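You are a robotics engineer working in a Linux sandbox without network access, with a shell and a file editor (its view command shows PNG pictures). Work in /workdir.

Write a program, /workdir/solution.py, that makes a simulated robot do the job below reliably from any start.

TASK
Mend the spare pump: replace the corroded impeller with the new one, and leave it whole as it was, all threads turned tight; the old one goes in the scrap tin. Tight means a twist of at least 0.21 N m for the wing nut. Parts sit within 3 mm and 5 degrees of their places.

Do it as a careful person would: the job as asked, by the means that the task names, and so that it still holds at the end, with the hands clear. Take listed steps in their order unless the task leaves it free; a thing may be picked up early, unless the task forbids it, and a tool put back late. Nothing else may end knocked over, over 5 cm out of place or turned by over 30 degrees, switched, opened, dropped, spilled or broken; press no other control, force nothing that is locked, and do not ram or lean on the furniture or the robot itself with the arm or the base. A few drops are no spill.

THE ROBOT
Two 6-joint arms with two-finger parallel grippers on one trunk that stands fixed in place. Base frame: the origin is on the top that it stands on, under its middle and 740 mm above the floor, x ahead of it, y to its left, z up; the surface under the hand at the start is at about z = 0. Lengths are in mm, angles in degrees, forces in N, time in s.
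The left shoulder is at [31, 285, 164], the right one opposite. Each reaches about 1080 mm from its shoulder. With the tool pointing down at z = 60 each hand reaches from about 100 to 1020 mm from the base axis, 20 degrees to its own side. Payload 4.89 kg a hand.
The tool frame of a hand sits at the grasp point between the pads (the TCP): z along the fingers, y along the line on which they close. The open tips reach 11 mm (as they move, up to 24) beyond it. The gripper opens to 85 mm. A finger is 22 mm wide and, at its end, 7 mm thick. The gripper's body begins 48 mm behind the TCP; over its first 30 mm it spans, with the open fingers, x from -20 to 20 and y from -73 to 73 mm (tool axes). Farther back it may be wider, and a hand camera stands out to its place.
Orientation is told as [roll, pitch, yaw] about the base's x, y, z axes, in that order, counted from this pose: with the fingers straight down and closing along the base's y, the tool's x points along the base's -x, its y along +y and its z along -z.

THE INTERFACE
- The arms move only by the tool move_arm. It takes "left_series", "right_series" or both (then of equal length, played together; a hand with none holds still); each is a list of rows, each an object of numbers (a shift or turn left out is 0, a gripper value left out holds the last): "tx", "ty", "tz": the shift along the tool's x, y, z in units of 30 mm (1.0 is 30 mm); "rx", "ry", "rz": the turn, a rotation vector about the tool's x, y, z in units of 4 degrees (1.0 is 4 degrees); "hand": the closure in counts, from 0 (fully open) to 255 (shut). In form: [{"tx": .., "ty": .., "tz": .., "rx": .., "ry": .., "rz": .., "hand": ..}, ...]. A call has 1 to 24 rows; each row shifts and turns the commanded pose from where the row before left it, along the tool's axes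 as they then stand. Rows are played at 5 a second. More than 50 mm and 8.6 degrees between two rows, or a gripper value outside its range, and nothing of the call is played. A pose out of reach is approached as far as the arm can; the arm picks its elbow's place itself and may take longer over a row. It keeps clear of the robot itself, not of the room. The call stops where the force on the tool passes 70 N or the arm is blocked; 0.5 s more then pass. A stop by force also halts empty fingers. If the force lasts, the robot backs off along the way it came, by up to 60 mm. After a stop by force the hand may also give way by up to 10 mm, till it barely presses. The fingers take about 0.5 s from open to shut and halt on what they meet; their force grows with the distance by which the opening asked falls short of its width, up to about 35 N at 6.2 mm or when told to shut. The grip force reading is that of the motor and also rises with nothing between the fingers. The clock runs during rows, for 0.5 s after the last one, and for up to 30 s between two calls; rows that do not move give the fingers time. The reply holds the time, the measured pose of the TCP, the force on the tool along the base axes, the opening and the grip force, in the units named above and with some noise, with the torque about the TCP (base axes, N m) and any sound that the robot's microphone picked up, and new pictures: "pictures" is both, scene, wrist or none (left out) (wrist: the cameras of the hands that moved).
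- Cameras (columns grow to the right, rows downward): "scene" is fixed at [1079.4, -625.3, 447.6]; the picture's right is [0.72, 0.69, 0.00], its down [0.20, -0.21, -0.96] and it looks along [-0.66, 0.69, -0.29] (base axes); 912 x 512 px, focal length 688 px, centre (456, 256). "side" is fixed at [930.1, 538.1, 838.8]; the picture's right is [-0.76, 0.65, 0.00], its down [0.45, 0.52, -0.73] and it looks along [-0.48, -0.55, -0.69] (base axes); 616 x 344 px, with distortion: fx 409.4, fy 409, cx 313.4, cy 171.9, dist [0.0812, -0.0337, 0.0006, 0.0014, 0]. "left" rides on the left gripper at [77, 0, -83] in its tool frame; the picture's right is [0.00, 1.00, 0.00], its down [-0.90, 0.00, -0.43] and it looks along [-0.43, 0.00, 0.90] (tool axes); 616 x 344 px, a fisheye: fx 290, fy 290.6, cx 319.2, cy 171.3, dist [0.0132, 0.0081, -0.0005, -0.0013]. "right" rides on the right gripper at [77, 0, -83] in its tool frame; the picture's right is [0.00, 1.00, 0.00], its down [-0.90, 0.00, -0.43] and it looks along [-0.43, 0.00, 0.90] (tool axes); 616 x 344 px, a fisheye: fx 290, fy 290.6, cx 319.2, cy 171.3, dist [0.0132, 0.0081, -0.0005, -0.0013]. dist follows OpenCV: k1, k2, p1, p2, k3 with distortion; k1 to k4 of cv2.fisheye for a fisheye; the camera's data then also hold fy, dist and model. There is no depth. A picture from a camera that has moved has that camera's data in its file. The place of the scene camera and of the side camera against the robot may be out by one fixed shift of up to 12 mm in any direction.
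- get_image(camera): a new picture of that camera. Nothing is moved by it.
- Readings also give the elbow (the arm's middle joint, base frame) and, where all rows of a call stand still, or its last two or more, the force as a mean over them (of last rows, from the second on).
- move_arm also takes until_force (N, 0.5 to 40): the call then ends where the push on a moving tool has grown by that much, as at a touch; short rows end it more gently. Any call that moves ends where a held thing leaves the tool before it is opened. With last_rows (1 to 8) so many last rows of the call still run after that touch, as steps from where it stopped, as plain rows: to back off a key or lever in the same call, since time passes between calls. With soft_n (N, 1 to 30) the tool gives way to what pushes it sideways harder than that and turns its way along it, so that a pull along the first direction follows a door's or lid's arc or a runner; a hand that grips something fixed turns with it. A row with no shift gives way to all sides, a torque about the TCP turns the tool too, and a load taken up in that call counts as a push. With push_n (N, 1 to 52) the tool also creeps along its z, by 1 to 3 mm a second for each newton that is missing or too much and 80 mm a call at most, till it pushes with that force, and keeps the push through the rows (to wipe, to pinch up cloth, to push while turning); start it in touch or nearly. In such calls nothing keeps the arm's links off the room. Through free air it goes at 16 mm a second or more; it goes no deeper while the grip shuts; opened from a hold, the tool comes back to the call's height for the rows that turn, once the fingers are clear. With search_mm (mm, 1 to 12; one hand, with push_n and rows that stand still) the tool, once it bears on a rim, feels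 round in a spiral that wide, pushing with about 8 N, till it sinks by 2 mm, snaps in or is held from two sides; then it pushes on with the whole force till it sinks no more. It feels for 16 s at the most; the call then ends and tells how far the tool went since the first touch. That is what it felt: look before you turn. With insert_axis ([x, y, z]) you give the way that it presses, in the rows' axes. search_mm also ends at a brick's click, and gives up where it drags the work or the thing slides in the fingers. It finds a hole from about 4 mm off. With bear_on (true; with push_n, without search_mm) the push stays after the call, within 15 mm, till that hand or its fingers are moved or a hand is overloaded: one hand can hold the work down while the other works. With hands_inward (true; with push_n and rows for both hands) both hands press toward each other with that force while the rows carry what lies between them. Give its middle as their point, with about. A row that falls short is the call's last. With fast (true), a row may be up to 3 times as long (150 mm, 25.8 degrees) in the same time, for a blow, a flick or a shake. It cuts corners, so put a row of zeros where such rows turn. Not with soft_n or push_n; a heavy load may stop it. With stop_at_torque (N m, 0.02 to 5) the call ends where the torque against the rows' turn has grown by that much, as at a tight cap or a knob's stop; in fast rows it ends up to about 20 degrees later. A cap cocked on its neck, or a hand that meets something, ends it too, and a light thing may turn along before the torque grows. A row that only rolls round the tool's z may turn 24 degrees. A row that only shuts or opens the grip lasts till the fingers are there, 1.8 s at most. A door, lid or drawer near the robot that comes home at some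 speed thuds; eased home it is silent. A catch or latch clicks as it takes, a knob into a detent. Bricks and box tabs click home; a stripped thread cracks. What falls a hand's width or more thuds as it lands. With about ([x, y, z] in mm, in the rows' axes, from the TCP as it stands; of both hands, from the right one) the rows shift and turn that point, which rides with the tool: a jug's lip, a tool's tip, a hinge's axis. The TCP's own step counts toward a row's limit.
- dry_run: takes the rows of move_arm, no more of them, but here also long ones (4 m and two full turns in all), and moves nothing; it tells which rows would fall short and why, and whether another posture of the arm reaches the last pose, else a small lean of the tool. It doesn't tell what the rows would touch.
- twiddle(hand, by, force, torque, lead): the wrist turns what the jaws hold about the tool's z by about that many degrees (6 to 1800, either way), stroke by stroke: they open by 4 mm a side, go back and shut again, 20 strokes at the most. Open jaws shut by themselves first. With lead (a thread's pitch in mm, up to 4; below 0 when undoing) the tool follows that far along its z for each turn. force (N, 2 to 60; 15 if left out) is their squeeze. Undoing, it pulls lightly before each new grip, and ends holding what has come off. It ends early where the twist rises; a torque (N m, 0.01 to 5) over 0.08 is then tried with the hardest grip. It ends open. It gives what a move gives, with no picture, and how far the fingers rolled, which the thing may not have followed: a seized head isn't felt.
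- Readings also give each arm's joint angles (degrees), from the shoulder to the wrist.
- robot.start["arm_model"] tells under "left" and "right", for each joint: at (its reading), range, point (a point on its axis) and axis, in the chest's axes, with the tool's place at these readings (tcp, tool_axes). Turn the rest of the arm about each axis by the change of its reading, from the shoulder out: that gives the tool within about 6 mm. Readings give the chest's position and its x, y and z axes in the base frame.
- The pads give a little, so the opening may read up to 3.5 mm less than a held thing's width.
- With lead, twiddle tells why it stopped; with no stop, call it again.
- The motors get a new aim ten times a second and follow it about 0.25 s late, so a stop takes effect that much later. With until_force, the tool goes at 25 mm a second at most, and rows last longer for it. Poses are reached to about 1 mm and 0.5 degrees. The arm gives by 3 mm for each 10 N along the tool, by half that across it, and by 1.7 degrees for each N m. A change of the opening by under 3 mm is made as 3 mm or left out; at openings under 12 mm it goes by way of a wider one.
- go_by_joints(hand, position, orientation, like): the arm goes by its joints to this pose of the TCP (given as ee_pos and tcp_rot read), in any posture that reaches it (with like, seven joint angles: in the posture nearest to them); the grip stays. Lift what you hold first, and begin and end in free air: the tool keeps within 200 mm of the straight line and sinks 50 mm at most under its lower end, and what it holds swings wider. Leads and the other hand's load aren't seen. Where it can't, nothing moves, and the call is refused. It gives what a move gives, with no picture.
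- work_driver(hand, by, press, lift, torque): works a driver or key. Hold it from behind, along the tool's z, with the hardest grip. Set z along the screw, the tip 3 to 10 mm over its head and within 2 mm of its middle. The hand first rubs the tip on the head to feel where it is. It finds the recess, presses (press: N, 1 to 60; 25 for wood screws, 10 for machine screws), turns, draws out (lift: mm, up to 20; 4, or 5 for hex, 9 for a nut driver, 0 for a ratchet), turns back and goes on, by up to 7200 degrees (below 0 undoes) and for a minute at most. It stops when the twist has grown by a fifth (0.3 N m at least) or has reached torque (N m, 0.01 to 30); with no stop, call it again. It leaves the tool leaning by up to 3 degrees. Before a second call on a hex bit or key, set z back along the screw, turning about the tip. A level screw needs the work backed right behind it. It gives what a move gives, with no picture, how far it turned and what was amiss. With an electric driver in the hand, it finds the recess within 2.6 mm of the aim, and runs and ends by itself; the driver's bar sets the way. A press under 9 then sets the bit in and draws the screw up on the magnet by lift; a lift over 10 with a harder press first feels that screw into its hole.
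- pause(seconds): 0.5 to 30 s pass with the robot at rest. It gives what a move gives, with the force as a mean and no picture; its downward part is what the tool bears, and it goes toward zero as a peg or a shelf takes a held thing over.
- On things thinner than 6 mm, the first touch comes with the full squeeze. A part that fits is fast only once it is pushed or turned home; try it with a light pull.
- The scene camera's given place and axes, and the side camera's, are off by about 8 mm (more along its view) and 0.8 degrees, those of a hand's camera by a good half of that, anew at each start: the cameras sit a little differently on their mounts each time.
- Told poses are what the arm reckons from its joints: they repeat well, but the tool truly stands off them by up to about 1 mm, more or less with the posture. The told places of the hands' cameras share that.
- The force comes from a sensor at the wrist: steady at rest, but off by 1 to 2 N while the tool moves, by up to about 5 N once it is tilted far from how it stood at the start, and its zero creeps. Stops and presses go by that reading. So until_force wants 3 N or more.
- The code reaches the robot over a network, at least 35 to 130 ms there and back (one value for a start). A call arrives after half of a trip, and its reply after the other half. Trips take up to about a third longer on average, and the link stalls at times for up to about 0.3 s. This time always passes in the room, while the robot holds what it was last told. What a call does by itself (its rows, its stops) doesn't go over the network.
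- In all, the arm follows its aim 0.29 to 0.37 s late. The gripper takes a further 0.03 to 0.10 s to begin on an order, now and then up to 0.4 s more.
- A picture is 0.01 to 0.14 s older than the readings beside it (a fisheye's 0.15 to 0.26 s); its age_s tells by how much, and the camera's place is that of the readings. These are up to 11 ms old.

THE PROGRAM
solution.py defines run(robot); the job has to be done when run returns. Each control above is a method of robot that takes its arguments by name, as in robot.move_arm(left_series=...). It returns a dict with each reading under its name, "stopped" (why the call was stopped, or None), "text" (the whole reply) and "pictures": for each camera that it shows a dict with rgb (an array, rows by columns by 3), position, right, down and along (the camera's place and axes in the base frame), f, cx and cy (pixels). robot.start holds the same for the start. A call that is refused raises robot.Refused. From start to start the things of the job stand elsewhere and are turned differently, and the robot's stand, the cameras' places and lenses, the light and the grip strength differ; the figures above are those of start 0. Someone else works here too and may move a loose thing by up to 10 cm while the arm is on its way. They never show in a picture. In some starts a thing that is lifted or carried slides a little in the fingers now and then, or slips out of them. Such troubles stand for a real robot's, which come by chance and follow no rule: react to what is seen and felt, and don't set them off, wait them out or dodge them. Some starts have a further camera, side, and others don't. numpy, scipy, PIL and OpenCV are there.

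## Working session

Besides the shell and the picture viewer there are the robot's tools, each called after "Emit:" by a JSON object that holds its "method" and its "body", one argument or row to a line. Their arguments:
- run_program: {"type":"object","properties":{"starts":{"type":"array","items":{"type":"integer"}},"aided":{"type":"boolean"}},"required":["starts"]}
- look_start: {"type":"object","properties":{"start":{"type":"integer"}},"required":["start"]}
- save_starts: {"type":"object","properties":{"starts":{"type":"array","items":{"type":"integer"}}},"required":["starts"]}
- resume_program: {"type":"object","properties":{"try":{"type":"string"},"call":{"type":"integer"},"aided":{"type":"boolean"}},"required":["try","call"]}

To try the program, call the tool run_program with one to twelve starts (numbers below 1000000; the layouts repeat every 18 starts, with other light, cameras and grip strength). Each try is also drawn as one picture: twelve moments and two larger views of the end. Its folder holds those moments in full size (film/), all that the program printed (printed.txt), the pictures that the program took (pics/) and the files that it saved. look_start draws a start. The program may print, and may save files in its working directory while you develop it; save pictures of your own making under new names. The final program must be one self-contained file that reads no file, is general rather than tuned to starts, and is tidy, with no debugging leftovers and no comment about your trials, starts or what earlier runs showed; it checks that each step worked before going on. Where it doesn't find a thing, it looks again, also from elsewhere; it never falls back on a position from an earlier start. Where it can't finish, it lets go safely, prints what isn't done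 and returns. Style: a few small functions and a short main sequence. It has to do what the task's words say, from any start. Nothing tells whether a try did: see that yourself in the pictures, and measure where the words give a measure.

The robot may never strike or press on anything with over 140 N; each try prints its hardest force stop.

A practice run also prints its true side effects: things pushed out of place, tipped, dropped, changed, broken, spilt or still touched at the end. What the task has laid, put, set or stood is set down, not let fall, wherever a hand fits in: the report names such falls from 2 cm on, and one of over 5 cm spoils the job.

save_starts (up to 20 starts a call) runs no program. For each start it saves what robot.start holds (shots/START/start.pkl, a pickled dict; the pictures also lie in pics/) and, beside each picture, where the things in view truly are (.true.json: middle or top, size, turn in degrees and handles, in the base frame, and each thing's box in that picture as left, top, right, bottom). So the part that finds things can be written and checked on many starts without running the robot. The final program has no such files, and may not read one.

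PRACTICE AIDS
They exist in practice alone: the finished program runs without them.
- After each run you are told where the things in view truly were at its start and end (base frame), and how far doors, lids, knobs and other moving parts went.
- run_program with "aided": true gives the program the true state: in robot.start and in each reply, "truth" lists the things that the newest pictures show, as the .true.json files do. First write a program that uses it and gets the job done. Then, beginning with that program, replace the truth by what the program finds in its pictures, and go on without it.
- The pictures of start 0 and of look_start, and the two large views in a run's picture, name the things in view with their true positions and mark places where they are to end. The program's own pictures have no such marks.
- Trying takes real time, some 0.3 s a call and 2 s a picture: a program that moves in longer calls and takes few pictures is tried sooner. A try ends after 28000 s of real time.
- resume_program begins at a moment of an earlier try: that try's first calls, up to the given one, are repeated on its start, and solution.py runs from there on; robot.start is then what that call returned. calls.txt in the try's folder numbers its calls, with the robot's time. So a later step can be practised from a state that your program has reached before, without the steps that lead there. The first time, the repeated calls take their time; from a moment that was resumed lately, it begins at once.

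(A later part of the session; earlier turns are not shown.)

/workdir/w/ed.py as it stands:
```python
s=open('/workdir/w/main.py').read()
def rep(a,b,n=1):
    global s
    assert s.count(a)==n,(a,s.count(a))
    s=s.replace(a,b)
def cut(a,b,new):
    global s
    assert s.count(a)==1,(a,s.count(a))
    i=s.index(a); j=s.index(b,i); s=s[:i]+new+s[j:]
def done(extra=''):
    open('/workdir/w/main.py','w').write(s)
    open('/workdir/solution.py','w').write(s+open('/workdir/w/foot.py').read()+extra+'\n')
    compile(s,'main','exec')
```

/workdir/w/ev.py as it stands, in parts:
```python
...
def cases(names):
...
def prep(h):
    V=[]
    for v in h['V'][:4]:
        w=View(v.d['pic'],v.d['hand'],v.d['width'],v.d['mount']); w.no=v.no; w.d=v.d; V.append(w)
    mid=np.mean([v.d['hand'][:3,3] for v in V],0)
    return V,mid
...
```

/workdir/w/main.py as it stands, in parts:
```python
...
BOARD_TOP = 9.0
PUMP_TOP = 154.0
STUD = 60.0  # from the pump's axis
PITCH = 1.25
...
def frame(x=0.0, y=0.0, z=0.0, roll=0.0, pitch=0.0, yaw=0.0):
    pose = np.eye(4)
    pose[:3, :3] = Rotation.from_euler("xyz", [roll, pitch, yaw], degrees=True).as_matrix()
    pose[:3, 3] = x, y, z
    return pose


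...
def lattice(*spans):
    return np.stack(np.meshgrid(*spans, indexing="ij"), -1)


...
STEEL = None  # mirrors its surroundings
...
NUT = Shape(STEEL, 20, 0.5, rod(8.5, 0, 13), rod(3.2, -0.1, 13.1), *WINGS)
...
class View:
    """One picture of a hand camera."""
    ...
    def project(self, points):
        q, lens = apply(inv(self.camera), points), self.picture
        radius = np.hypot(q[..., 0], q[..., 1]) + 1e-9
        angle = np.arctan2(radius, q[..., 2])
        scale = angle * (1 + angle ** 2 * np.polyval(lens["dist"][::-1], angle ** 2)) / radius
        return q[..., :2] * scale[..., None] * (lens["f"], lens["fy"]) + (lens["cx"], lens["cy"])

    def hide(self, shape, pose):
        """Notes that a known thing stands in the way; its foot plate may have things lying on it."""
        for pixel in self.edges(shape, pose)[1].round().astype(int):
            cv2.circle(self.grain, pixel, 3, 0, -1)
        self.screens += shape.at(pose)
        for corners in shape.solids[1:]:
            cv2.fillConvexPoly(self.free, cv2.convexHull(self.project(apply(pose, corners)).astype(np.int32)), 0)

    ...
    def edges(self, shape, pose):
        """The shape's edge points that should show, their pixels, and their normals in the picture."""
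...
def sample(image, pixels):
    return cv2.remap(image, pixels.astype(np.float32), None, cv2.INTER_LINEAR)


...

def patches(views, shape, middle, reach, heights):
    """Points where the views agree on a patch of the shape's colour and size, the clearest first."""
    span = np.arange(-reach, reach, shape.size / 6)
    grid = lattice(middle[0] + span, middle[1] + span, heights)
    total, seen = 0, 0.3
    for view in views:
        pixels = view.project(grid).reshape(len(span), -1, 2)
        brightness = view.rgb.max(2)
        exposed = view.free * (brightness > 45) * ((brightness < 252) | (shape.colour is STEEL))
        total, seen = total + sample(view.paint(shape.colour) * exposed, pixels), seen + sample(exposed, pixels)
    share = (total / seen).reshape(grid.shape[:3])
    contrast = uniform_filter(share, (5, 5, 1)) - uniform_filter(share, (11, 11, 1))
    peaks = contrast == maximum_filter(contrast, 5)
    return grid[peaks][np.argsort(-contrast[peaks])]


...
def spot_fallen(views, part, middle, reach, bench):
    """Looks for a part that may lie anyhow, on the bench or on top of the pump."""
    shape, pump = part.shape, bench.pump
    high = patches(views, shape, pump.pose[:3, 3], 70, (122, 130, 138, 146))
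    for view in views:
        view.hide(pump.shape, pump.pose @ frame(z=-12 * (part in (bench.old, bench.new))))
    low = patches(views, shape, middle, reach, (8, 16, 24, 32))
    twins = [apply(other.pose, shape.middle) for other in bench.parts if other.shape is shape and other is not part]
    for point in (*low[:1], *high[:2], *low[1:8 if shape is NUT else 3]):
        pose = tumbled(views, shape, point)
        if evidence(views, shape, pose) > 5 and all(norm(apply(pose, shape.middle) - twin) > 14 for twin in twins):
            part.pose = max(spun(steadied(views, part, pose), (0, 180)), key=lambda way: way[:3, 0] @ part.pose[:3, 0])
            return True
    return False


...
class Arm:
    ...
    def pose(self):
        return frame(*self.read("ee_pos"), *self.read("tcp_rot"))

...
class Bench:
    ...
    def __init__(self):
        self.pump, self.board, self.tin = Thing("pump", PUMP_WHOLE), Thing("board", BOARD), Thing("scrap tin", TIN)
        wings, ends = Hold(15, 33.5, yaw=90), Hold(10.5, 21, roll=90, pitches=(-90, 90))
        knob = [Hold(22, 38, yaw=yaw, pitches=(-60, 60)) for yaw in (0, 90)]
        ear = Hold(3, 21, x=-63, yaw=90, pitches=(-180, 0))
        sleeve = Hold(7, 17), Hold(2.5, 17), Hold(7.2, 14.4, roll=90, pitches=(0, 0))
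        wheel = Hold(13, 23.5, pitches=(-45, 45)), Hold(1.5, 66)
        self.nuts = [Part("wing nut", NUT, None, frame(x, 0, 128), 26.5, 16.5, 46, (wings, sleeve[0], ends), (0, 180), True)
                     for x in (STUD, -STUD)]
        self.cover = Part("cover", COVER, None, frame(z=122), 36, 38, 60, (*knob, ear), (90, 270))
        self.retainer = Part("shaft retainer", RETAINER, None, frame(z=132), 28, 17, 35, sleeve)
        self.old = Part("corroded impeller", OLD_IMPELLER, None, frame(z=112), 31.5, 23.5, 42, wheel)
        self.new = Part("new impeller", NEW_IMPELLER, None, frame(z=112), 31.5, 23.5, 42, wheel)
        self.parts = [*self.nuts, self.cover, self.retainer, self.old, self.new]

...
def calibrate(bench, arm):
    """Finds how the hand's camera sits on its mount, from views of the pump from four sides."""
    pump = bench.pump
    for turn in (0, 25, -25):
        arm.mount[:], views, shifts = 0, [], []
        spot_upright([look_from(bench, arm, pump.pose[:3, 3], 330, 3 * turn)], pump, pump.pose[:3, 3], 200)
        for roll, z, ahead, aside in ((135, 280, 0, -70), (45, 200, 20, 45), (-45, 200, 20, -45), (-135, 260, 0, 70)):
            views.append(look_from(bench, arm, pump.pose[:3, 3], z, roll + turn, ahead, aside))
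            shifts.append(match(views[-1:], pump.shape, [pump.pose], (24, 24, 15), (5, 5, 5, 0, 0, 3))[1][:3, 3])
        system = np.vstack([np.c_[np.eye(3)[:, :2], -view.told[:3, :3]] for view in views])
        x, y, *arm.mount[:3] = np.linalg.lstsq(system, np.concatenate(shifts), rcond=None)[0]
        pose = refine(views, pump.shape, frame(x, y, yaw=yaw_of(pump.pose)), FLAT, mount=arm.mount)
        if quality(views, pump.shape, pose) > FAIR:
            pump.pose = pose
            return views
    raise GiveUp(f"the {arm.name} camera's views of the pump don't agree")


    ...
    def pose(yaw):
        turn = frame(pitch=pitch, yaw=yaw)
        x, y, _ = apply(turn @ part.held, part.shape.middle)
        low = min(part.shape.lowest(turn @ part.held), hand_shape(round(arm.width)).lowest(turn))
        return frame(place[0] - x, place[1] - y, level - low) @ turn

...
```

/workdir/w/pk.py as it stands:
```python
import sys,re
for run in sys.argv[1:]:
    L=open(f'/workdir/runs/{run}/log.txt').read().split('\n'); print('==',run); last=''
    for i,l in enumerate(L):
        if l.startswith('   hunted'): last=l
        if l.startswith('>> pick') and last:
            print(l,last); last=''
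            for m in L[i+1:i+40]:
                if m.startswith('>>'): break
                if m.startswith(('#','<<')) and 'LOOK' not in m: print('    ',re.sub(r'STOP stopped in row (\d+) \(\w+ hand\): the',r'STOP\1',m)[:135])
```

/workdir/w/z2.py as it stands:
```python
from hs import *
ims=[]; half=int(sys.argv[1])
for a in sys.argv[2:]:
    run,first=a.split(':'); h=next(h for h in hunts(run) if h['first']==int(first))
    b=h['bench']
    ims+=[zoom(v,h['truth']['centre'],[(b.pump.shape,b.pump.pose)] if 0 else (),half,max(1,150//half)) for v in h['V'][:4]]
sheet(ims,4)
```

```bash
cd /workdir/w; grep -h "   mount" ../runs/0*/log.txt | awk '{print $2,$3,$4,$5,$6,$7}' | sort -u | python3 -c "
import sys,numpy as np
a=np.loadtxt(sys.stdin); a=a[abs(a).sum(1)>0]; a=np.unique((a/ [1.5,1.5,1.5,9,9,9]).round()*[1.5,1.5,1.5,9,9,9],axis=0) if 0 else a
print(len(a),a.std(0).round(2),abs(a).max(0))"; python3 hs.py '028_*'; for s in 10 14 16; do echo == $s; grep -E "tumbled|hunted|^<<" ../runs/028_start$s/log.txt | cut -c1-120 | head -32; done
```

```text
172 [3.01 3.04 5.02 0.32 0.29 0.27] [ 9.58 10.75 14.96  1.07  0.93  0.81]
028_start1 20 4 wing nut last 446 -34 170 | true ('465 -20 19', 62.0, 0) | got 466 -20 20 y63 t0 | pump 413 15
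028_start1 24 4 wing nut last 466 -20 9 | true ('465 -20 19', 62.0, 0) | got 466 -20 20 y63 t0 | pump 413 15
028_start1 28 4 wing nut last 466 -20 9 | true ('465 -20 19', 62.0, 0) | got 466 -20 20 y64 t0 | pump 413 15
028_start1 33 4 wing nut last 463 287 10 | true ('462 287 20', 92.0, 0) | got 463 287 20 y92 t0 | pump 413 15
028_start1 62 4 cover last 484 312 45 | true ('484 311 25', 129.0, 0) | got 484 311 25 y129 t0 | pump 413 15
028_start10 20 16 wing nut last 546 -98 170 | true ('538 -80 141', -60.0, 53) | got 546 -98 181 y114 t0 | pump 522 -43
028_start12 52 4 wing nut last 462 11 170 | true ('422 48 17', -78.0, 90) | got 422 47 18 y79 t85 | pump 526 -96
028_start12 57 4 wing nut last 466 119 8 | true ('474 117 20', 4.0, 0) | got 474 116 20 y-175 t0 | pump 526 -96
028_start14 20 16 wing nut last 596 -43 170 | true ('586 -14 136', -157.0, 123) | got 586 -13 136 y-156 t124 | pump 548 -7
028_start16 20 16 wing nut last 445 -58 170 | true ('436 14 21', -107.0, 27) | got 435 13 20 y72 t30 | pump 458 -46
028_start3 40 4 shaft retainer last 433 350 9 | true ('488 351 17', 43.0, 0) | got 487 351 16 y46 t0 | pump 482 -62
028_start3 57 4 wing nut last 436 34 171 | true ('383 24 8', 90.0, 90) | got 381 24 8 y112 t82 | pump 482 -62
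028_start3 62 4 wing nut last 476 199 8 | true ('483 199 20', 150.0, 0) | got 482 199 20 y149 t0 | pump 482 -62
028_start8 52 4 wing nut last 452 81 170 | true ('418 2 8', 78.0, 90) | got 418 2 9 y98 t90 | pump 503 -25
028_start8 57 4 wing nut last 458 242 11 | true ('457 241 20', 98.0, 0) | got 457 242 20 y98 t0 | pump 503 -25
== 10
<< lower Mishap: the wing nut slipped out
   tumbled 583 -171 16 -> [583.3 -170.3 3.4 y-2.9 t6.3] q 0.47 e 0.4 55s
   tumbled 515 7 130 -> [519.5 7.3 132.0 y134.8 t119.0] q 0.40 e -0.8 73s
   tumbled 452 23 138 -> [433.1 21.6 130.9 y126.6 t112.9] q 0.39 e -1.1 47s
   tumbled 483 -211 8 -> [486.6 -213.5 -3.6 y87.2 t11.7] q 0.33 e -0.0 31s
   tumbled 516 -168 8 -> [523.8 -167.6 4.4 y176.4 t3.9] q 0.45 e 0.0 38s
   tumbled 550 -171 8 -> [540.5 -165.4 -11.8 y-2.5 t14.3] q 0.48 e 0.0 42s
   tumbled 630 -234 8 -> [630.7 -233.6 10.0 y-172.1 t114.6] q 0.24 e -0.0 44s
   tumbled 633 -208 8 -> [636.4 -187.0 11.3 y115.2 t88.6] q 0.47 e 0.3 54s
   tumbled 490 -174 8 -> [485.0 -173.0 5.3 y-144.3 t77.3] q 0.59 e 2.3 42s
   tumbled 626 -181 8 -> [632.9 -180.5 20.8 y-29.4 t87.8] q 0.60 e 2.5 22s
   tumbled 455 77 8 -> [453.1 88.9 -5.6 y122.5 t13.5] q 0.39 e -0.0 43s
   tumbled 515 10 122 -> [518.6 7.2 128.1 y-16.8 t115.9] q 0.47 e 0.4 73s
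   tumbled 548 -100 122 -> [526.9 -76.1 118.1 y-79.0 t90.9] q 0.44 e -0.1 82s
   tumbled 612 90 8 -> [612.4 100.7 -5.3 y7.2 t6.0] q 0.46 e 0.0 49s
   tumbled 372 3 8 -> [369.7 -7.8 9.3 y-91.2 t52.5] q 0.56 e 2.1 35s
   tumbled 518 -167 16 -> [511.6 -164.9 -6.0 y2.1 t12.6] q 0.42 e -0.0 45s
   tumbled 568 87 8 -> [576.9 94.3 -20.2 y174.3 t21.3] q 0.42 e -0.0 47s
   tumbled 582 -170 16 -> [590.5 -169.5 20.9 y-71.4 t171.3] q 0.49 e 1.0 52s
   tumbled 548 -170 8 -> [543.4 -164.4 -13.2 y-2.8 t11.6] q 0.44 e -0.0 38s
   tumbled 488 -173 8 -> [482.0 -173.9 21.1 y-149.1 t106.1] q 0.55 e 2.3 31s
   tumbled 470 129 8 -> [467.9 130.0 6.4 y116.5 t2.4] q 1.29 e 16.2 42s
   tumbled 515 10 122 -> [515.6 -3.1 103.8 y-9.2 t65.7] q 0.49 e 0.7 76s
   tumbled 532 -60 138 -> [530.2 -72.5 114.2 y-78.8 t6.9] q 0.50 e 0.9 65s
   tumbled 616 -311 32 -> [619.4 -327.3 15.8 y32.9 t122.6] q 0.68 e 3.9 22s
   tumbled 350 -78 32 -> [346.0 -81.6 31.3 y-109.1 t68.9] q 0.59 e 2.7 35s
   tumbled 453 79 8 -> [454.0 90.2 -5.2 y-27.5 t21.5] q 0.39 e -0.0 44s
   tumbled 526 -311 24 -> [543.9 -321.2 10.5 y175.9 t77.0] q 0.54 e 1.3 25s
   tumbled 483 -214 8 -> [511.6 -201.5 2.4 y-120.5 t71.6] q 0.17 e -0.0 24s
   tumbled 546 -168 16 -> [545.0 -168.6 0.5 y177.2 t5.6] q 0.49 e 0.8 33s
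   tumbled 486 -174 8 -> [485.0 -173.3 5.7 y-140.0 t77.8] q 0.55 e 2.1 26s
   tumbled 517 226 8 -> [507.3 225.8 -2.7 y22.2 t23.0] q 0.39 e -0.0 26s
== 14
<< lower Mishap: the wing nut slipped out
   tumbled 479 -143 8 -> [478.1 -140.1 12.3 y115.2 t83.3] q 0.61 e 2.7 52s
   tumbled 598 -47 130 -> [604.7 -41.2 138.7 y-41.0 t169.5] q 0.37 e -1.5 57s
   tumbled 575 -51 130 -> [555.2 -46.9 112.8 y-23.8 t104.1] q 0.36 e -0.7 60s
   tumbled 529 -177 8 -> [530.4 -180.8 -2.8 y-38.3 t18.4] q 0.56 e 0.0 25s
   tumbled 446 -183 24 -> [435.7 -179.5 14.9 y24.5 t110.6] q 0.49 e 0.4 30s
   tumbled 549 -193 8 -> [559.8 -204.6 -10.7 y-35.9 t6.7] q 0.54 e 0.0 38s
   tumbled 559 -193 16 -> [561.5 -202.9 -1.5 y-34.4 t8.0] q 0.54 e 1.6 45s
   tumbled 459 -170 32 -> [461.1 -152.1 25.5 y34.0 t111.7] q 0.58 e 1.9 39s
   tumbled 459 -157 16 -> [471.3 -141.1 6.6 y165.0 t78.2] q 0.59 e 2.2 49s
   tumbled 676 47 8 -> [682.5 55.4 -9.3 y-94.4 t26.6] q 0.28 e -0.0 47s
   tumbled 448 139 16 -> [427.7 138.1 7.5 y-116.7 t97.6] q 0.51 e 1.1 43s
   tumbled 598 -47 122 -> [593.2 -9.2 113.1 y-78.7 t86.6] q 0.42 e -0.7 95s
   tumbled 498 33 122 -> [521.4 32.8 137.2 y126.6 t107.0] q 0.37 e -2.1 78s
   tumbled 475 -144 8 -> [480.1 -133.9 15.5 y-26.6 t60.6] q 0.64 e 4.2 55s
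   tumbled 398 139 8 -> [384.6 140.3 23.4 y-28.3 t91.9] q 0.51 e 1.0 35s
   tumbled 498 -157 8 -> [490.1 -138.2 17.5 y163.0 t63.8] q 0.57 e 2.6 46s
   tumbled 458 -157 16 -> [463.7 -148.4 18.4 y102.7 t87.0] q 0.65 e 4.2 49s
   tumbled 492 139 16 -> [501.4 141.8 5.7 y-52.0 t49.2] q 0.45 e 0.1 43s
   tumbled 565 139 24 -> [553.1 154.3 10.8 y0.7 t31.6] q 0.50 e 1.2 38s
   tumbled 632 139 24 -> [632.7 152.7 1.5 y-43.5 t63.1] q 0.47 e 0.0 36s
   tumbled 316 -227 32 -> [326.3 -237.7 35.2 y-67.9 t90.2] q 0.69 e 4.2 34s
   tumbled 565 -17 146 -> [533.2 2.2 146.4 y49.2 t95.8] q 0.64 e 2.1 94s
   tumbled 598 -44 122 -> [583.9 -26.3 128.9 y-6.4 t101.8] q 0.47 e 0.5 75s
   tumbled 416 173 16 -> [407.5 177.2 6.9 y-17.6 t7.4] q 1.20 e 13.6 38s
   tumbled 669 167 8 -> [671.4 167.2 -3.3 y-54.8 t29.4] q 0.57 e 0.0 37s
   tumbled 402 -250 32 -> [393.3 -261.6 23.7 y-71.9 t111.5] q 0.71 e 4.6 34s
   tumbled 562 -257 24 -> [580.8 -258.0 -11.0 y-115.3 t5.9] q 0.32 e -0.0 23s
   tumbled 476 -143 8 -> [473.7 -130.8 17.8 y0.4 t61.0] q 0.62 e 3.8 34s
   tumbled 562 233 8 -> [563.1 228.1 19.0 y113.5 t123.2] q 0.64 e 3.0 19s
   tumbled 546 -280 24 -> [531.6 -278.4 1.6 y92.5 t71.8] q 0.26 e -0.0 10s
   tumbled 462 292 8 -> [453.7 289.5 -4.2 y17.7 t19.3] q 0.38 e -0.0 30s
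== 16
<< lower Mishap: the wing nut slipped out
   tumbled 445 -155 8 -> [447.6 -149.1 4.8 y-1.4 t69.5] q 0.53 e 1.2 47s
   tumbled 448 -106 130 -> [436.5 -106.1 117.7 y-90.1 t65.7] q 0.56 e 1.6 52s
   tumbled 465 20 130 -> [465.2 32.9 132.5 y88.5 t125.0] q 0.37 e -1.3 62s
   tumbled 405 -208 8 -> [374.5 -202.2 4.5 y-148.6 t92.8] q 0.21 e -0.0 22s
   tumbled 482 89 8 -> [471.3 100.1 -7.0 y34.6 t16.7] q 0.35 e -0.0 27s
   tumbled 425 -178 8 -> [436.6 -164.4 -1.6 y-122.1 t5.8] q 0.47 e 0.3 40s
   tumbled 412 82 8 -> [410.8 91.4 -6.1 y166.3 t23.4] q 0.37 e -0.0 36s
   tumbled 505 -188 16 -> [507.5 -188.5 37.3 y-37.7 t170.5] q 0.47 e 0.4 48s
   tumbled 295 12 16 -> [297.7 24.3 17.8 y111.7 t89.5] q 0.45 e 0.1 36s
   tumbled 309 89 32 -> [315.6 80.5 34.6 y33.6 t86.9] q 0.47 e 0.2 48s
   tumbled 411 84 8 -> [411.0 91.2 -5.8 y162.8 t18.3] q 0.37 e -0.0 43s
   tumbled 451 -106 130 -> [457.1 -119.4 120.1 y-156.4 t65.1] q 0.41 e -1.1 67s
   tumbled 468 -100 130 -> [475.5 -110.4 109.0 y-139.0 t7.2] q 0.32 e -3.6 60s
   tumbled 555 100 8 -> [557.0 102.3 -15.4 y-170.6 t4.6] q 0.49 e 0.0 38s
   tumbled 441 -156 8 -> [444.5 -140.7 17.4 y4.8 t70.7] q 0.59 e 2.9 53s
   tumbled 421 -183 8 -> [424.9 -182.4 -7.2 y-132.8 t6.2] q 0.39 e -0.0 54s
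   tumbled 415 -196 8 -> [427.7 -177.1 -8.7 y-126.0 t15.8] q 0.36 e -0.0 40s
   tumbled 308 -6 8 -> [301.7 7.1 17.2 y96.5 t83.9] q 0.54 e 2.0 39s
   tumbled 308 37 8 -> [301.5 36.6 0.7 y-88.7 t20.1] q 0.58 e 2.9 40s
   tumbled 511 -196 8 -> [510.5 -195.6 23.7 y-59.8 t116.2] q 0.49 e 0.9 43s
   tumbled 372 -271 24 -> [364.4 -275.5 17.3 y94.0 t116.7] q 0.70 e 4.1 28s
   tumbled 468 -100 130 -> [468.2 -119.8 134.2 y123.9 t92.2] q 0.36 e -2.3 49s
   tumbled 448 7 130 -> [443.5 7.2 129.3 y76.8 t168.9] q 0.39 e -1.3 64s
   tumbled 429 129 16 -> [425.8 133.7 7.7 y-98.3 t2.6] q 1.19 e 14.5 33s
   tumbled 689 135 8 -> [669.5 131.6 -3.8 y-127.3 t42.3] q 0.43 e -0.0 35s
   tumbled 285 -31 32 -> [283.5 -24.6 50.2 y-60.9 t164.0] q 0.60 e 3.1 43s
   tumbled 439 219 16 -> [424.1 229.6 6.8 y73.3 t97.5] q 0.59 e 2.2 25s
   tumbled 612 -275 8 -> [621.4 -291.4 -14.0 y-119.5 t41.9] q 0.37 e -0.0 33s
   tumbled 612 -298 8 -> [622.2 -289.0 -13.6 y-119.0 t43.0] q 0.37 e -0.0 33s
   tumbled 552 -235 32 -> [560.5 -237.9 23.2 y-62.2 t102.4] q 0.67 e 4.0 41s
   tumbled 427 141 8 -> [425.4 133.0 7.7 y-100.1 t1.3] q 1.09 e 13.4 26s
```

```bash
cd /workdir/w; for f in ../runs/0*/log.txt; do grep -H -B3 -E "left the tool" $f | grep -v STAGED | grep -B3 -E "left the tool" | sed 's#../runs/##; s#/log.txt##; s/(left hand): the held thing left the tool.*/LEFT/' | cut -c1-150; done | head -70
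```

```text
019_start114-#151 336s l 2 p 558.3 -18.0 194.0 r 0.1 -0.1 18.9 F -1.6 0.1 -2.3 T -0.01 w 38.0 
019_start114-   held [-0.4 0.0 -36.4 y89.8 t0.0]
019_start114->> lower left
019_start114:#152 338s l 15 p 507.0 127.4 206.5 r -0.3 -0.3 18.8 F -1.0 -0.1 0.4 T -0.01 w 0.0 STOP stopped in row 6 LEFT
020_start8-<< pick Mishap: the corroded impeller slipped out
020_start8-   held [-0.0 0.0 -31.9 y13.3 t0.2]
020_start8->> hunt right corroded impeller
020_start8:#277 622s r 22 p 504.1 -26.7 229.7 r 1.1 0.0 25.2 F -0.5 0.6 -0.1 T 0.0 w 0.0 STOP stopped in row 3 (right hand): the held thing left the t
023_start120-#192 394s r 2 p 525.3 -94.3 179.1 r -0.2 0.3 18.8 F -0.7 0.9 -1.1 T -0.04 w 22.1 
023_start120-   held [-0.1 0.0 -31.9 y74.2 t0.3]
023_start120->> scrap right corroded impeller
023_start120:#193 396s r 8 p 510.2 -236.0 201.3 r 0.2 -0.1 4.0 F 0.2 1.5 0.3 T -0.02 w 0.0 STOP stopped in row 5 (right hand): the held thing left the
026_start16-   match NUT [28] q 0.82 [443.2 47.5 8.5 y84.3 t87.2] 0.1s
026_start16-#162 397s l 1 p 419.2 61.6 52.5 r 0.0 -27.3 -30.0 F -2.0 -0.6 0.6 T 0.08 w 49.9 
026_start16-#163 399s l 5 p 428.9 56.5 31.6 r -0.1 -27.3 -30.0 F -2.2 -1.0 2.9 T 0.12 w 49.9 
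026_start16:#164 401s l 1 p 428.3 56.5 32.6 r 0.1 -27.3 -30.0 F -0.8 -0.8 1.9 T 0.06 w 0.0 STOP stopped in row 1 LEFT
026_start8->> lower left
026_start8-dry every row is in reach
026_start8-#634 1329s l 22 p 466.5 239.8 72.7 r 0.3 60.0 -10.6 F -1.1 0.1 -0.9 T -0.03 w 30.8 
026_start8:#635 1332s l 13 p 466.7 239.0 30.4 r 0.1 60.1 -10.6 F -0.7 -0.4 0.8 T -0.02 w 15.7 STOP stopped in row 13 LEFT
--
026_start8-#894 1925s l 9 p 484.6 -82.3 173.9 r 0.1 -0.2 -129.8 F -0.3 1.9 12.0 T -0.01 w 0.0 
026_start8-<< screw_on Mishap: the wing nut slipped out
026_start8->> hunt left wing nut
026_start8:#895 1926s l 24 p 484.1 -83.0 229.4 r -0.3 0.0 -125.7 F 0.0 0.6 -0.8 T -0.01 w 0.0 STOP stopped in row 3 LEFT
028_start1-#339 723s l 5 p 484.1 311.0 44.8 r 0.0 -0.1 38.7 F -0.3 1.3 -0.5 T -0.01 w 60.5 
028_start1-#340 724s l 1 p 483.8 311.0 44.9 r 0.0 -0.1 39.0 F -1.1 1.0 1.5 T 0.05 w 38.0 
028_start1-#341 726s l 3 p 484.0 311.3 56.5 r 0.0 -0.1 39.0 F -0.1 1.3 -3.0 T -0.01 w 38.0 
028_start1:#342 727s l 3 p 484.2 311.3 80.7 r 0.0 0.2 39.0 F 0.0 1.0 -1.2 T -0.02 w 0.0 STOP stopped in row 3 LEFT
```

```bash
cd /workdir/w; python3 z2.py 50 028_start10:20 028_start14:20 028_start16:20 028_start1:20; python3 pk.py 028_start1 | cut -c1-150 | head -40
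```

```text
== 028_start1
>> pick left wing nut    hunted [466.0 -20.1 9.0 y62.9 t0.0]
     #147 350s l 22 p 495.8 -36.0 230.1 r 0.0 -0.1 -27.5 F -0.7 0.8 -0.4 T -0.01 w 49.2 
     #148 357s l 9 p 495.4 -37.3 76.0 r -0.3 41.1 -27.7 F -1.3 3.4 -0.9 T 0.17 w 49.2 STOP9 arm was blocked (upper arm on someth
     #149 359s l 6 p 497.6 -37.0 229.7 r -0.3 0.6 -27.6 F 0.2 0.4 -1.0 T -0.01 w 49.2 
     << pick Mishap: the hand met something on its way
>> pick left wing nut    hunted [466.3 -20.1 9.0 y62.8 t0.0]
     #163 399s l 21 p 503.3 -38.9 230.0 r 0.1 0.0 -27.4 F 0.0 1.4 -0.6 T -0.02 w 49.2 
     #164 406s l 10 p 502.6 -40.1 95.5 r -0.4 44.9 -27.7 F -0.9 3.3 -3.1 T 0.2 w 49.2 STOP8 arm was blocked (upper arm on someth
     #165 408s l 6 p 503.5 -40.1 230.6 r -0.3 0.5 -27.3 F -0.5 0.9 -1.0 T -0.02 w 49.2 
     << pick Mishap: the hand met something on its way
>> pick left wing nut    hunted [466.2 -20.2 9.0 y63.6 t0.0]
     #179 452s l 21 p 496.3 -35.0 229.6 r 0.0 -0.1 -26.5 F 0.1 1.3 -0.3 T -0.01 w 49.2 
     #180 460s l 9 p 495.9 -35.7 64.8 r 0.1 44.8 -26.6 F -1.1 3.4 -0.1 T 0.2 w 49.2 
     #183 462s l 1 p 491.3 -33.3 57.8 r -0.5 45.0 -27.6 F -0.7 3.2 -0.5 T 0.21 w 49.2 
     #184 464s l 5 p 476.5 -25.4 39.1 r -0.5 45.1 -27.5 F -1.4 3.8 -0.3 T 0.25 w 49.2 
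     #185 465s l 1 p 476.6 -25.4 39.2 r -0.5 45.1 -27.5 F -1.4 3.7 -0.6 T 0.22 w 32.9 
     #186 467s l 3 p 483.7 -29.1 49.0 r -0.5 45.0 -27.5 F -1.7 3.6 -1.0 T 0.2 w 32.9 
     #187 468s l 2 p 498.9 -37.2 65.9 r -0.5 45.0 -27.6 F -1.5 4.0 -0.8 T 0.22 w 32.9 
>> pick left wing nut    hunted [462.5 287.3 9.0 y92.0 t0.0]
     #206 531s l 10 p 462.9 287.4 67.5 r 0.0 0.2 -88.1 F -0.2 0.8 -0.5 T -0.01 w 46.5 
     #209 534s l 1 p 462.5 287.7 59.8 r -0.3 0.0 -87.6 F 0.1 0.8 -0.6 T 0.0 w 46.5 
     #210 535s l 5 p 462.4 287.7 35.3 r -0.3 0.0 -87.6 F -0.4 1.1 -0.4 T -0.01 w 46.5 
     #211 537s l 1 p 462.4 287.7 35.3 r -0.3 0.0 -87.6 F -0.3 1.3 -0.5 T -0.01 w 16.8 
     #212 538s l 3 p 461.8 287.5 47.0 r -0.3 0.0 -87.6 F 0.0 0.9 -1.2 T -0.02 w 16.8 
     #213 539s l 2 p 462.0 287.6 71.6 r -0.3 0.0 -87.6 F -0.1 1.0 -1.2 T -0.02 w 16.8 
>> pick left cover    hunted [484.2 311.4 9.0 y128.6 t0.0]
     #355 769s l 24 p 484.3 311.7 130.3 r 0.1 -0.3 38.7 F -0.1 1.2 -0.9 T -0.02 w 60.0 
     #356 770s l 2 p 484.5 311.7 76.7 r 0.2 -0.2 38.7 F 0.0 1.3 -0.5 T 0.0 w 60.0 
     #359 772s l 1 p 484.0 311.2 69.2 r 0.1 -0.2 38.7 F 0.3 1.2 -0.5 T -0.01 w 60.0 
     #360 774s l 5 p 484.1 311.4 45.4 r 0.1 -0.3 38.7 F -0.5 1.1 -0.2 T -0.01 w 60.0 
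     #361 776s l 1 p 484.5 311.7 45.5 r 0.2 0.2 38.7 F 0.0 0.8 -0.3 T -0.05 w 38.0 
     #362 777s l 3 p 484.6 311.4 57.0 r 0.2 0.1 38.7 F 0.2 1.1 -3.4 T -0.02 w 38.0 
     #363 778s l 3 p 484.2 311.4 80.9 r 0.2 0.2 38.7 F 0.0 1.2 -3.4 T -0.02 w 38.0 
```

View /workdir/w/s.png

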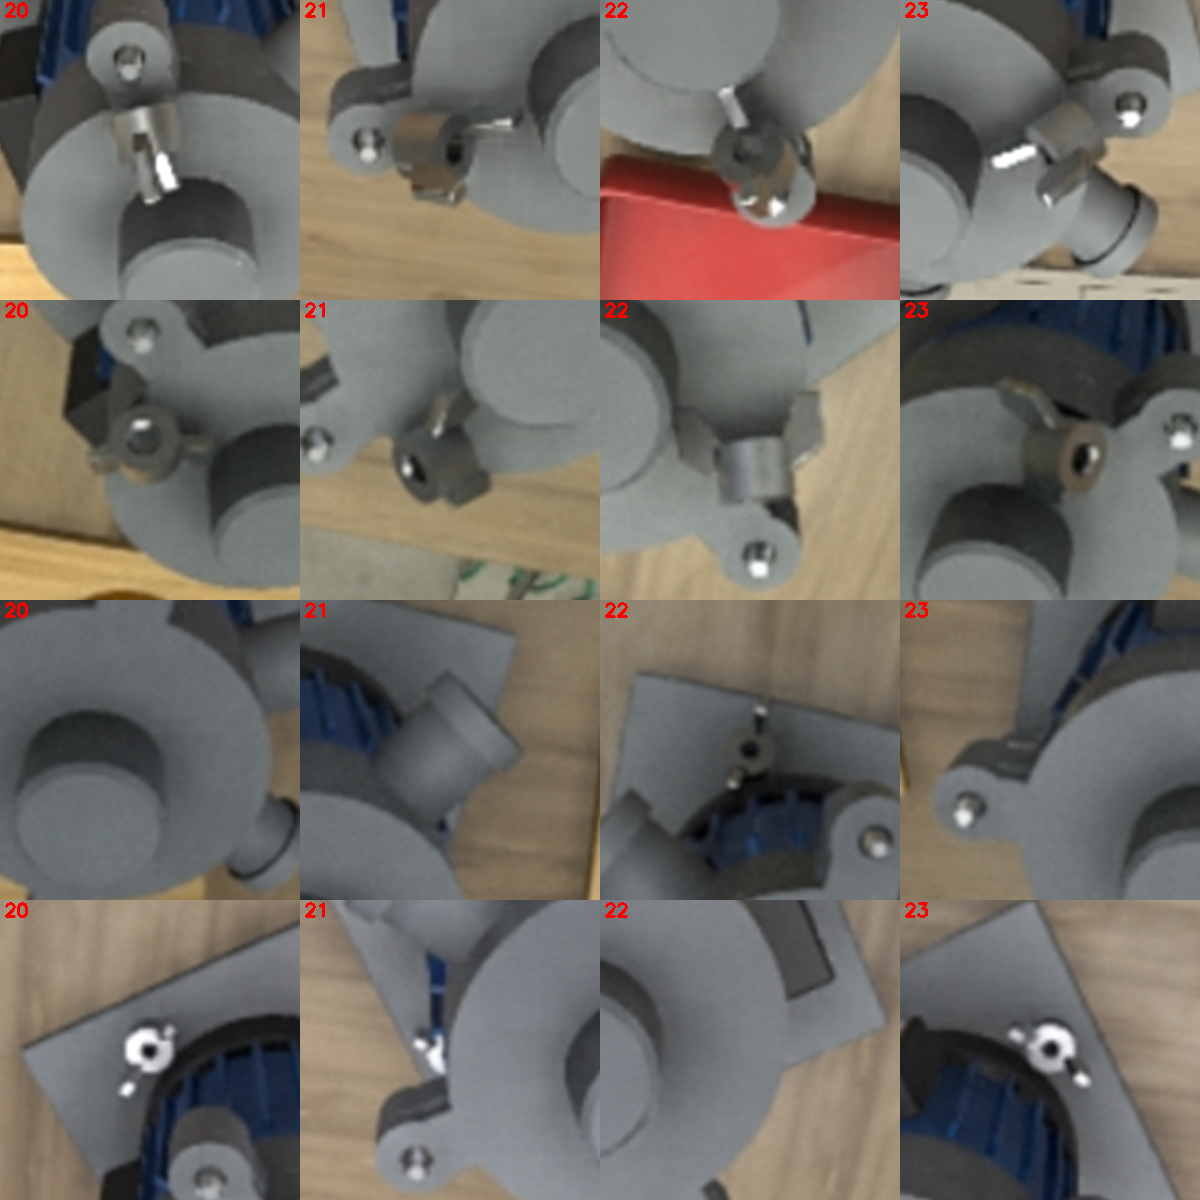

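```bash
cd /workdir/w; cat > rk.py <<'E'
from ev import *
def rank(P,t):
    d=norm(P-t,axis=1); k=np.flatnonzero(d<13)
    return (int(k[0]),round(d[k[0]])) if len(k) else None
def paint0(self,colour): return ORIG(self,colour)
ORIG=View.paint
def edgy(self,colour):
    if colour is not STEEL: return ORIG(self,colour)
    return np.minimum(cv2.GaussianBlur(norm(self.grain,axis=2),(0,0),1.0)*1.5,1)
def both(self,colour):
    if colour is not STEEL: return ORIG(self,colour)
    return np.sqrt(edgy(self,colour)*cv2.GaussianBlur(ORIG(self,colour),(0,0),1.0))
def one(h):
    t=np.array(h['truth']['centre']); b=h['bench']; pump=b.pump; out=[]
    for P in (ORIG,edgy,both):
        View.paint=P; V,mid=prep(h); reach=150 if mid[2]<260 else 280
        if t[2]>100:
            if P is not ORIG:
                for v in V:
                    for pixel in v.edges(pump.shape,pump.pose)[1].round().astype(int): cv2.circle(v.grain,pixel,3,0,-1)
            out.append(rank(patches(V,NUT,pump.pose[:3,3],70,(122,130,138,146)),t))
        else:
            for v in V: v.hide(pump.shape,pump.pose)
            out.append(rank(patches(V,NUT,mid,reach,(8,16,24,32)),t))
    return f"{h['run']} {h['first']} {f(t,0)} t{h['truth']['tilt']} r{norm(t[:2]-pump.pose[:2,3]):.0f} {out}"
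C=list(cases(['nut']))
def go(i): return one(C[i])
with Pool(2) as p:
    for l in p.imap(go,range(len(C))): print(l,flush=True)
E
timeout 560 python3 rk.py
```

```text
020_start0 20 400 269 20 t0 r278 [(0, 6), (2, 6), (0, 6)]
020_start6 16 426 199 20 t0 r253 [(0, 4), (0, 9), (0, 4)]
021_start0 14 527 130 8 t90 r127 [(1, 6), (0, 3), (0, 3)]
021_start0 19 551 89 8 t90 r100 [(1, 6), (1, 3), (0, 3)]
021_start10 14 497 43 8 t90 r90 [(4, 5), (0, 10), (0, 5)]
021_start10 19 502 52 8 t90 r98 [(7, 9), (4, 8), (3, 6)]
021_start12 14 531 -46 139 t1 r50 [(1, 4), None, (1, 7)]
021_start12 19 498 9 13 t52 r108 [(1, 7), (1, 9), (0, 7)]
021_start13 14 545 -39 139 t0 r48 [(0, 5), None, (0, 8)]
021_start13 19 518 -42 139 t0 r42 [(0, 2), (0, 5), (0, 5)]
021_start14 14 513 24 139 t0 r47 [(0, 2), None, (0, 5)]
021_start14 19 537 37 139 t0 r46 [(0, 2), (1, 9), (0, 2)]
021_start16 14 592 -4 8 t123 r141 [(2, 7), (3, 11), (1, 9)]
021_start16 19 482 -14 139 t0 r41 [(0, 3), (0, 9), (0, 3)]
021_start17 14 356 141 8 t90 r124 [(0, 9), (2, 12), (0, 9)]
021_start17 19 323 26 8 t90 r103 [(0, 2), (2, 7), (0, 5)]
021_start4 14 414 -107 8 t90 r123 [(0, 4), (3, 13), (0, 6)]
021_start4 19 528 64 8 t90 r97 [(4, 10), (2, 9), (0, 9)]
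024_start0 20 439 49 19 t0 r69 [(0, 4), (0, 12), (0, 12)]
024_start4 20 457 9 19 t0 r67 [(0, 5), (0, 13), (0, 6)]
024_start6 16 584 106 8 t123 r125 [(4, 6), (0, 10), (0, 5)]
024_start6 21 465 272 20 t0 r303 [(0, 12), (1, 8), (0, 12)]
024_start9 20 469 45 19 t0 r66 [(0, 5), None, (0, 5)]
025_start0 20 440 52 19 t0 r70 [(0, 4), (0, 13), (0, 6)]
025_start0 25 464 304 17 t123 r298 [(1, 12), None, (1, 12)]
025_start0 30 458 293 17 t123 r288 [(0, 9), None, (0, 9)]
025_start0 35 462 299 17 t90 r293 [(0, 5), (1, 10), (1, 8)]
025_start0 40 468 281 17 t90 r275 [(1, 9), (3, 11), (1, 13)]
025_start0 45 484 291 20 t0 r284 [(1, 5), (1, 9), (0, 6)]
025_start4 20 456 9 19 t0 r68 [(0, 4), (0, 7), (0, 4)]
025_start4 25 445 272 20 t0 r310 [(4, 5), (7, 9), (2, 9)]
025_start9 20 469 45 19 t0 r66 [(0, 5), None, (0, 5)]
026_start12 97 374 138 9 t130 r279 [(1, 11), None, None]
026_start12 102 451 125 17 t123 r234 [None, None, None]
026_start12 107 455 119 17 t90 r227 [None, None, (2, 7)]
026_start12 112 483 113 20 t0 r214 [(0, 5), (3, 12), (0, 5)]
026_start12 117 487 39 15 t140 r141 [(2, 10), (14, 11), (2, 6)]
026_start12 137 495 39 15 t141 r139 [(6, 9), (18, 11), (4, 11)]
026_start12 152 508 36 10 t147 r134 [(2, 12), None, (1, 12)]
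026_start14 20 590 -20 136 t89 r43 [(0, 11), (0, 10), (0, 10)]
026_start14 25 588 -22 136 t89 r42 [(0, 5), (0, 11), (0, 9)]
026_start16 20 434 53 8 t90 r102 [(1, 5), None, (2, 9)]
026_start16 29 447 48 8 t90 r95 [(4, 11), (0, 7), (2, 7)]
026_start16 44 445 45 8 t90 r92 [(2, 9), (0, 7), (1, 7)]
026_start16 49 441 45 8 t90 r93 [(1, 6), (0, 6), (1, 6)]
026_start17 20 363 22 19 t0 r64 [(0, 11), None, (0, 11)]
026_start17 29 305 205 20 t0 r206 [(0, 4), (5, 11), (0, 4)]
026_start8 92 389 16 8 t90 r121 [(0, 5), (1, 9), (0, 5)]
026_start8 97 377 23 8 t90 r135 [(0, 5), (1, 7), (0, 5)]
026_start8 112 365 20 8 t90 r145 [(1, 4), (0, 12), (0, 4)]
026_start8 117 295 314 11 t180 r398 [None, None, None]
026_start8 132 403 201 20 t180 r248 [(0, 12), (2, 12), (0, 12)]
026_start8 147 430 -104 8 t90 r109 [(0, 5), (4, 8), (0, 9)]
026_start8 157 419 -105 8 t90 r118 [(0, 5), (0, 9), (0, 5)]
028_start1 20 465 -20 19 t0 r63 [(0, 3), (0, 5), (0, 3)]
028_start1 33 462 287 20 t0 r276 [(0, 5), (1, 12), (0, 5)]
028_start10 20 538 -80 141 t53 r40 [(6, 8), (0, 11), (0, 13)]
028_start12 52 422 48 17 t90 r177 [(0, 8), (9, 10), (1, 8)]
028_start12 57 474 117 20 t0 r219 [(0, 7), (1, 12), (0, 7)]
028_start14 20 586 -14 136 t123 r38 [(10, 10), (0, 10), (0, 8)]
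028_start16 20 436 14 21 t27 r64 [None, (3, 6), None]
028_start3 57 383 24 8 t90 r131 [(0, 5), (1, 9), (0, 5)]
028_start3 62 483 199 20 t0 r261 [(0, 6), (1, 8), (0, 6)]
028_start8 52 418 2 8 t90 r89 [(4, 8), (0, 13), (0, 10)]
028_start8 57 457 241 20 t0 r270 [(0, 12), (2, 10), (0, 5)]
```

```bash
cd /workdir/w; cat > e4.py <<'E'
from ed import *
rep("(24, 24, 15)", "(30, 30, 21)")
cut("def patches(", "    share = (total / seen)", '''def patches(views, shape, middle, reach, heights):
    """Points where the views agree on a patch of the shape's colour and size, the clearest first."""
    span = np.arange(-reach, reach, shape.size / 6)
    grid = lattice(middle[0] + span, middle[1] + span, heights)
    total, seen = 0, 0.3
    for view in views:
        pixels = view.project(grid).reshape(len(span), -1, 2)
        paint, brightness = view.paint(shape.colour), view.rgb.max(2)
        if shape.colour is STEEL:
            paint, busy = (cv2.GaussianBlur(image, (0, 0), 1) for image in (paint, 1.5 * norm(view.grain, axis=2)))
            paint = np.sqrt(paint * np.minimum(busy, 1))
        exposed = np.maximum(view.free, min(heights) > CHAMBER) * (brightness > 45)
        exposed *= (brightness < 252) | (shape.colour is STEEL)
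        total, seen = total + sample(paint * exposed, pixels), seen + sample(exposed, pixels)
''')
rep("PUMP_TOP = 154.0\n", "CHAMBER = 112.0  # the height of its floor\nPUMP_TOP = 154.0\n")
rep("frame(z=112)", "frame(z=CHAMBER)", 2)
rep('''    high = patches(views, shape, pump.pose[:3, 3], 70, (122, 130, 138, 146))
    for view in views:
        view.hide(pump.shape, pump.pose @ frame(z=-12 * (part in (bench.old, bench.new))))
''','''    for view in views:
        view.hide(pump.shape, pump.pose @ frame(z=-12 * (part in (bench.old, bench.new))))
    high = patches(views, shape, pump.pose[:3, 3], 70, (122, 130, 138, 146))
''')
done()
E
python3 e4.py; cat ev2.py; (timeout 3000 python3 ev2.py nut > ev_nut.txt 2>&1 &) ; sleep 560; cat ev_nut.txt | cut -c1-150
```

```text
from ev import *
import main as M
C=list(cases(sys.argv[1].split(',')))
def one(i):
    h=C[i]; V,mid=prep(h)
    if os.environ.get("MORE") and len(h["V"])>=12: V+=[View(v.d["pic"],v.d["hand"],v.d["width"],v.d["mount"]) for v in h["V"][8:12]]
    t=h['truth']; part=h['thing']; b=h['bench']; shape=part.shape; pump=b.pump; t0=time.time()
    reach=150 if mid[2]<260 else 280; c=np.array(t['centre'])
    high = patches(V, shape, pump.pose[:3, 3], 70, (122, 130, 138, 146))
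    for view in V: view.hide(pump.shape, pump.pose @ frame(z=-12 * (part in (b.old, b.new))))
    low = patches(V, shape, mid, reach, (8, 16, 24, 32))
    twins = [apply(o.pose, shape.middle) for o in b.parts if o.shape is shape and o is not part]
    out=[]
    for point in (*low[:1], *high[:2], *low[1:8 if shape is NUT else 3]):
        pose=tumbled(V,shape,point); e=evidence(V,shape,pose); d=norm(apply(pose,shape.middle)-c)
        if any(norm(apply(pose,shape.middle)-tw)<14 for tw in twins): out.append('twin'); continue
        good=d<3.5 and abs(tilt_of(pose)-t['tilt'])<10
        out.append(f"{'OK' if good else 'near' if d<10 else 'x'}{e:.1f}"+(f"(t{tilt_of(pose):.0f})" if not good and d<10 else ''))
        if e>5.5: break
    rk=[k for k,p in enumerate(low[:30]) if norm(p-c)<shape.size*.7][:1], [k for k,p in enumerate(high[:30]) if norm(p-c)<shape.size*.7][:1]
    return f"{i} {h['run']}:{h['first']} {h['name'][-8:]} {f(c,0)} t{t['tilt']} off {abs(c-mid)[:2].max():.0f} rank {rk} | {' '.join(out)} {time.time()-t0:.0f}s"
cv2.setNumThreads(1)
with Pool(2) as p:
    for l in p.imap(one,[int(a) for a in sys.argv[2:]] or range(len(C))): print(l,flush=True)
0 020_start0:20 wing nut 400 269 20 t0 off 79 rank ([0], []) | OK11.5 14s
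1 020_start6:16 wing nut 426 199 20 t0 off 59 rank ([0], []) | OK13.6 13s
2 021_start0:14 wing nut 527 130 8 t90 off 75 rank ([0], []) | OK8.2 8s
3 021_start0:19 wing nut 551 89 8 t90 off 36 rank ([0], []) | OK7.6 8s
4 021_start10:14 wing nut 497 43 8 t90 off 38 rank ([0], []) | OK9.6 7s
5 021_start10:19 wing nut 502 52 8 t90 off 35 rank ([3], []) | x9.5 10s
6 021_start12:14 wing nut 531 -46 139 t1 off 0 rank ([], [1]) | x-0.0 twin OK15.7 42s
7 021_start12:19 wing nut 498 9 13 t52 off 56 rank ([0], []) | x0.0 twin x-2.0 x-0.0 x-0.0 x-0.0 x0.6 x-0.0 x-0.0 x-0.0 107s
8 021_start13:14 wing nut 545 -39 139 t0 off 0 rank ([], [0]) | x1.1 OK12.4 29s
9 021_start13:19 wing nut 518 -42 139 t0 off 1 rank ([], [0]) | x0.7 OK11.7 31s
10 021_start14:14 wing nut 513 24 139 t0 off 2 rank ([], [0]) | x-0.0 OK15.1 30s
11 021_start14:19 wing nut 537 37 139 t0 off 1 rank ([], [0]) | x1.1 OK15.7 23s
12 021_start16:14 wing nut 592 -4 8 t123 off 97 rank ([1], []) | x0.6 twin x1.2 OK8.9 44s
13 021_start16:19 wing nut 482 -14 139 t0 off 0 rank ([], [0]) | twin OK13.7 25s
14 021_start17:14 wing nut 356 141 8 t90 off 80 rank ([0], []) | OK10.7 11s
15 021_start17:19 wing nut 323 26 8 t90 off 58 rank ([0], []) | OK6.3 8s
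16 021_start4:14 wing nut 414 -107 8 t90 off 129 rank ([0], []) | OK10.4 6s
17 021_start4:19 wing nut 528 64 8 t90 off 30 rank ([0], []) | OK8.9 8s
18 024_start0:20 wing nut 439 49 19 t0 off 69 rank ([0], []) | near3.6(t140) x-1.6 x-1.7 x1.8 x-0.0 x0.2 x-0.0 x-0.0 x2.2 x0.5 89s
19 024_start4:20 wing nut 457 9 19 t0 off 70 rank ([0], []) | OK8.0 6s
20 024_start6:16 wing nut 584 106 8 t123 off 66 rank ([0], []) | OK10.7 8s
21 024_start6:21 wing nut 465 272 20 t0 off 2 rank ([0], []) | OK15.0 8s
22 024_start9:20 wing nut 469 45 19 t0 off 72 rank ([0], []) | OK7.2 5s
23 025_start0:20 wing nut 440 52 19 t0 off 71 rank ([0], []) | near6.0(t11) 6s
24 025_start0:25 wing nut 464 304 17 t123 off 3 rank ([1], []) | near10.4(t111) 7s
25 025_start0:30 wing nut 458 293 17 t123 off 21 rank ([0], []) | near9.7(t110) 8s
26 025_start0:35 wing nut 462 299 17 t90 off 18 rank ([1], []) | twin x0.5 x0.7 OK9.1 30s
27 025_start0:40 wing nut 468 281 17 t90 off 16 rank ([1], []) | twin x-0.2 x-0.4 OK10.5 20s
28 025_start0:45 wing nut 484 291 20 t0 off 8 rank ([0], []) | OK11.6 7s
29 025_start4:20 wing nut 456 9 19 t0 off 69 rank ([0], []) | OK7.2 6s
30 025_start4:25 wing nut 445 272 20 t0 off 3 rank ([2], []) | twin x-2.0 x1.0 near3.1(t130) OK14.2 27s
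31 025_start9:20 wing nut 469 45 19 t0 off 72 rank ([0], []) | OK6.8 5s
32 026_start12:97 wing nut 374 138 9 t130 off 42 rank ([], []) | x-0.0 x-2.0 x2.2 near4.6(t145) OK14.9 42s
33 026_start12:102 wing nut 451 125 17 t123 off 20 rank ([], []) | x1.9 x-2.0 x-2.0 x-0.0 OK12.8 43s
34 026_start12:107 wing nut 455 119 17 t90 off 15 rank ([0], []) | OK12.3 13s
35 026_start12:112 wing nut 483 113 20 t0 off 14 rank ([0], []) | OK16.2 14s
36 026_start12:117 wing nut 487 39 15 t140 off 20 rank ([2], []) | x-0.0 twin x2.0 x-0.0 OK11.2 61s
37 026_start12:137 wing nut 495 39 15 t141 off 16 rank ([4], []) | x-0.0 x2.2 x2.6 x-0.0 x-0.0 x-0.0 OK12.4 72s
38 026_start12:152 wing nut 508 36 10 t147 off 19 rank ([1], []) | x0.5 x1.1 twin near6.9(t130) 40s
39 026_start14:20 wing nut 590 -20 136 t89 off 24 rank ([], [0]) | x2.3 OK12.0 26s
40 026_start14:25 wing nut 588 -22 136 t89 off 9 rank ([], [0]) | x1.4 OK9.5 31s
```

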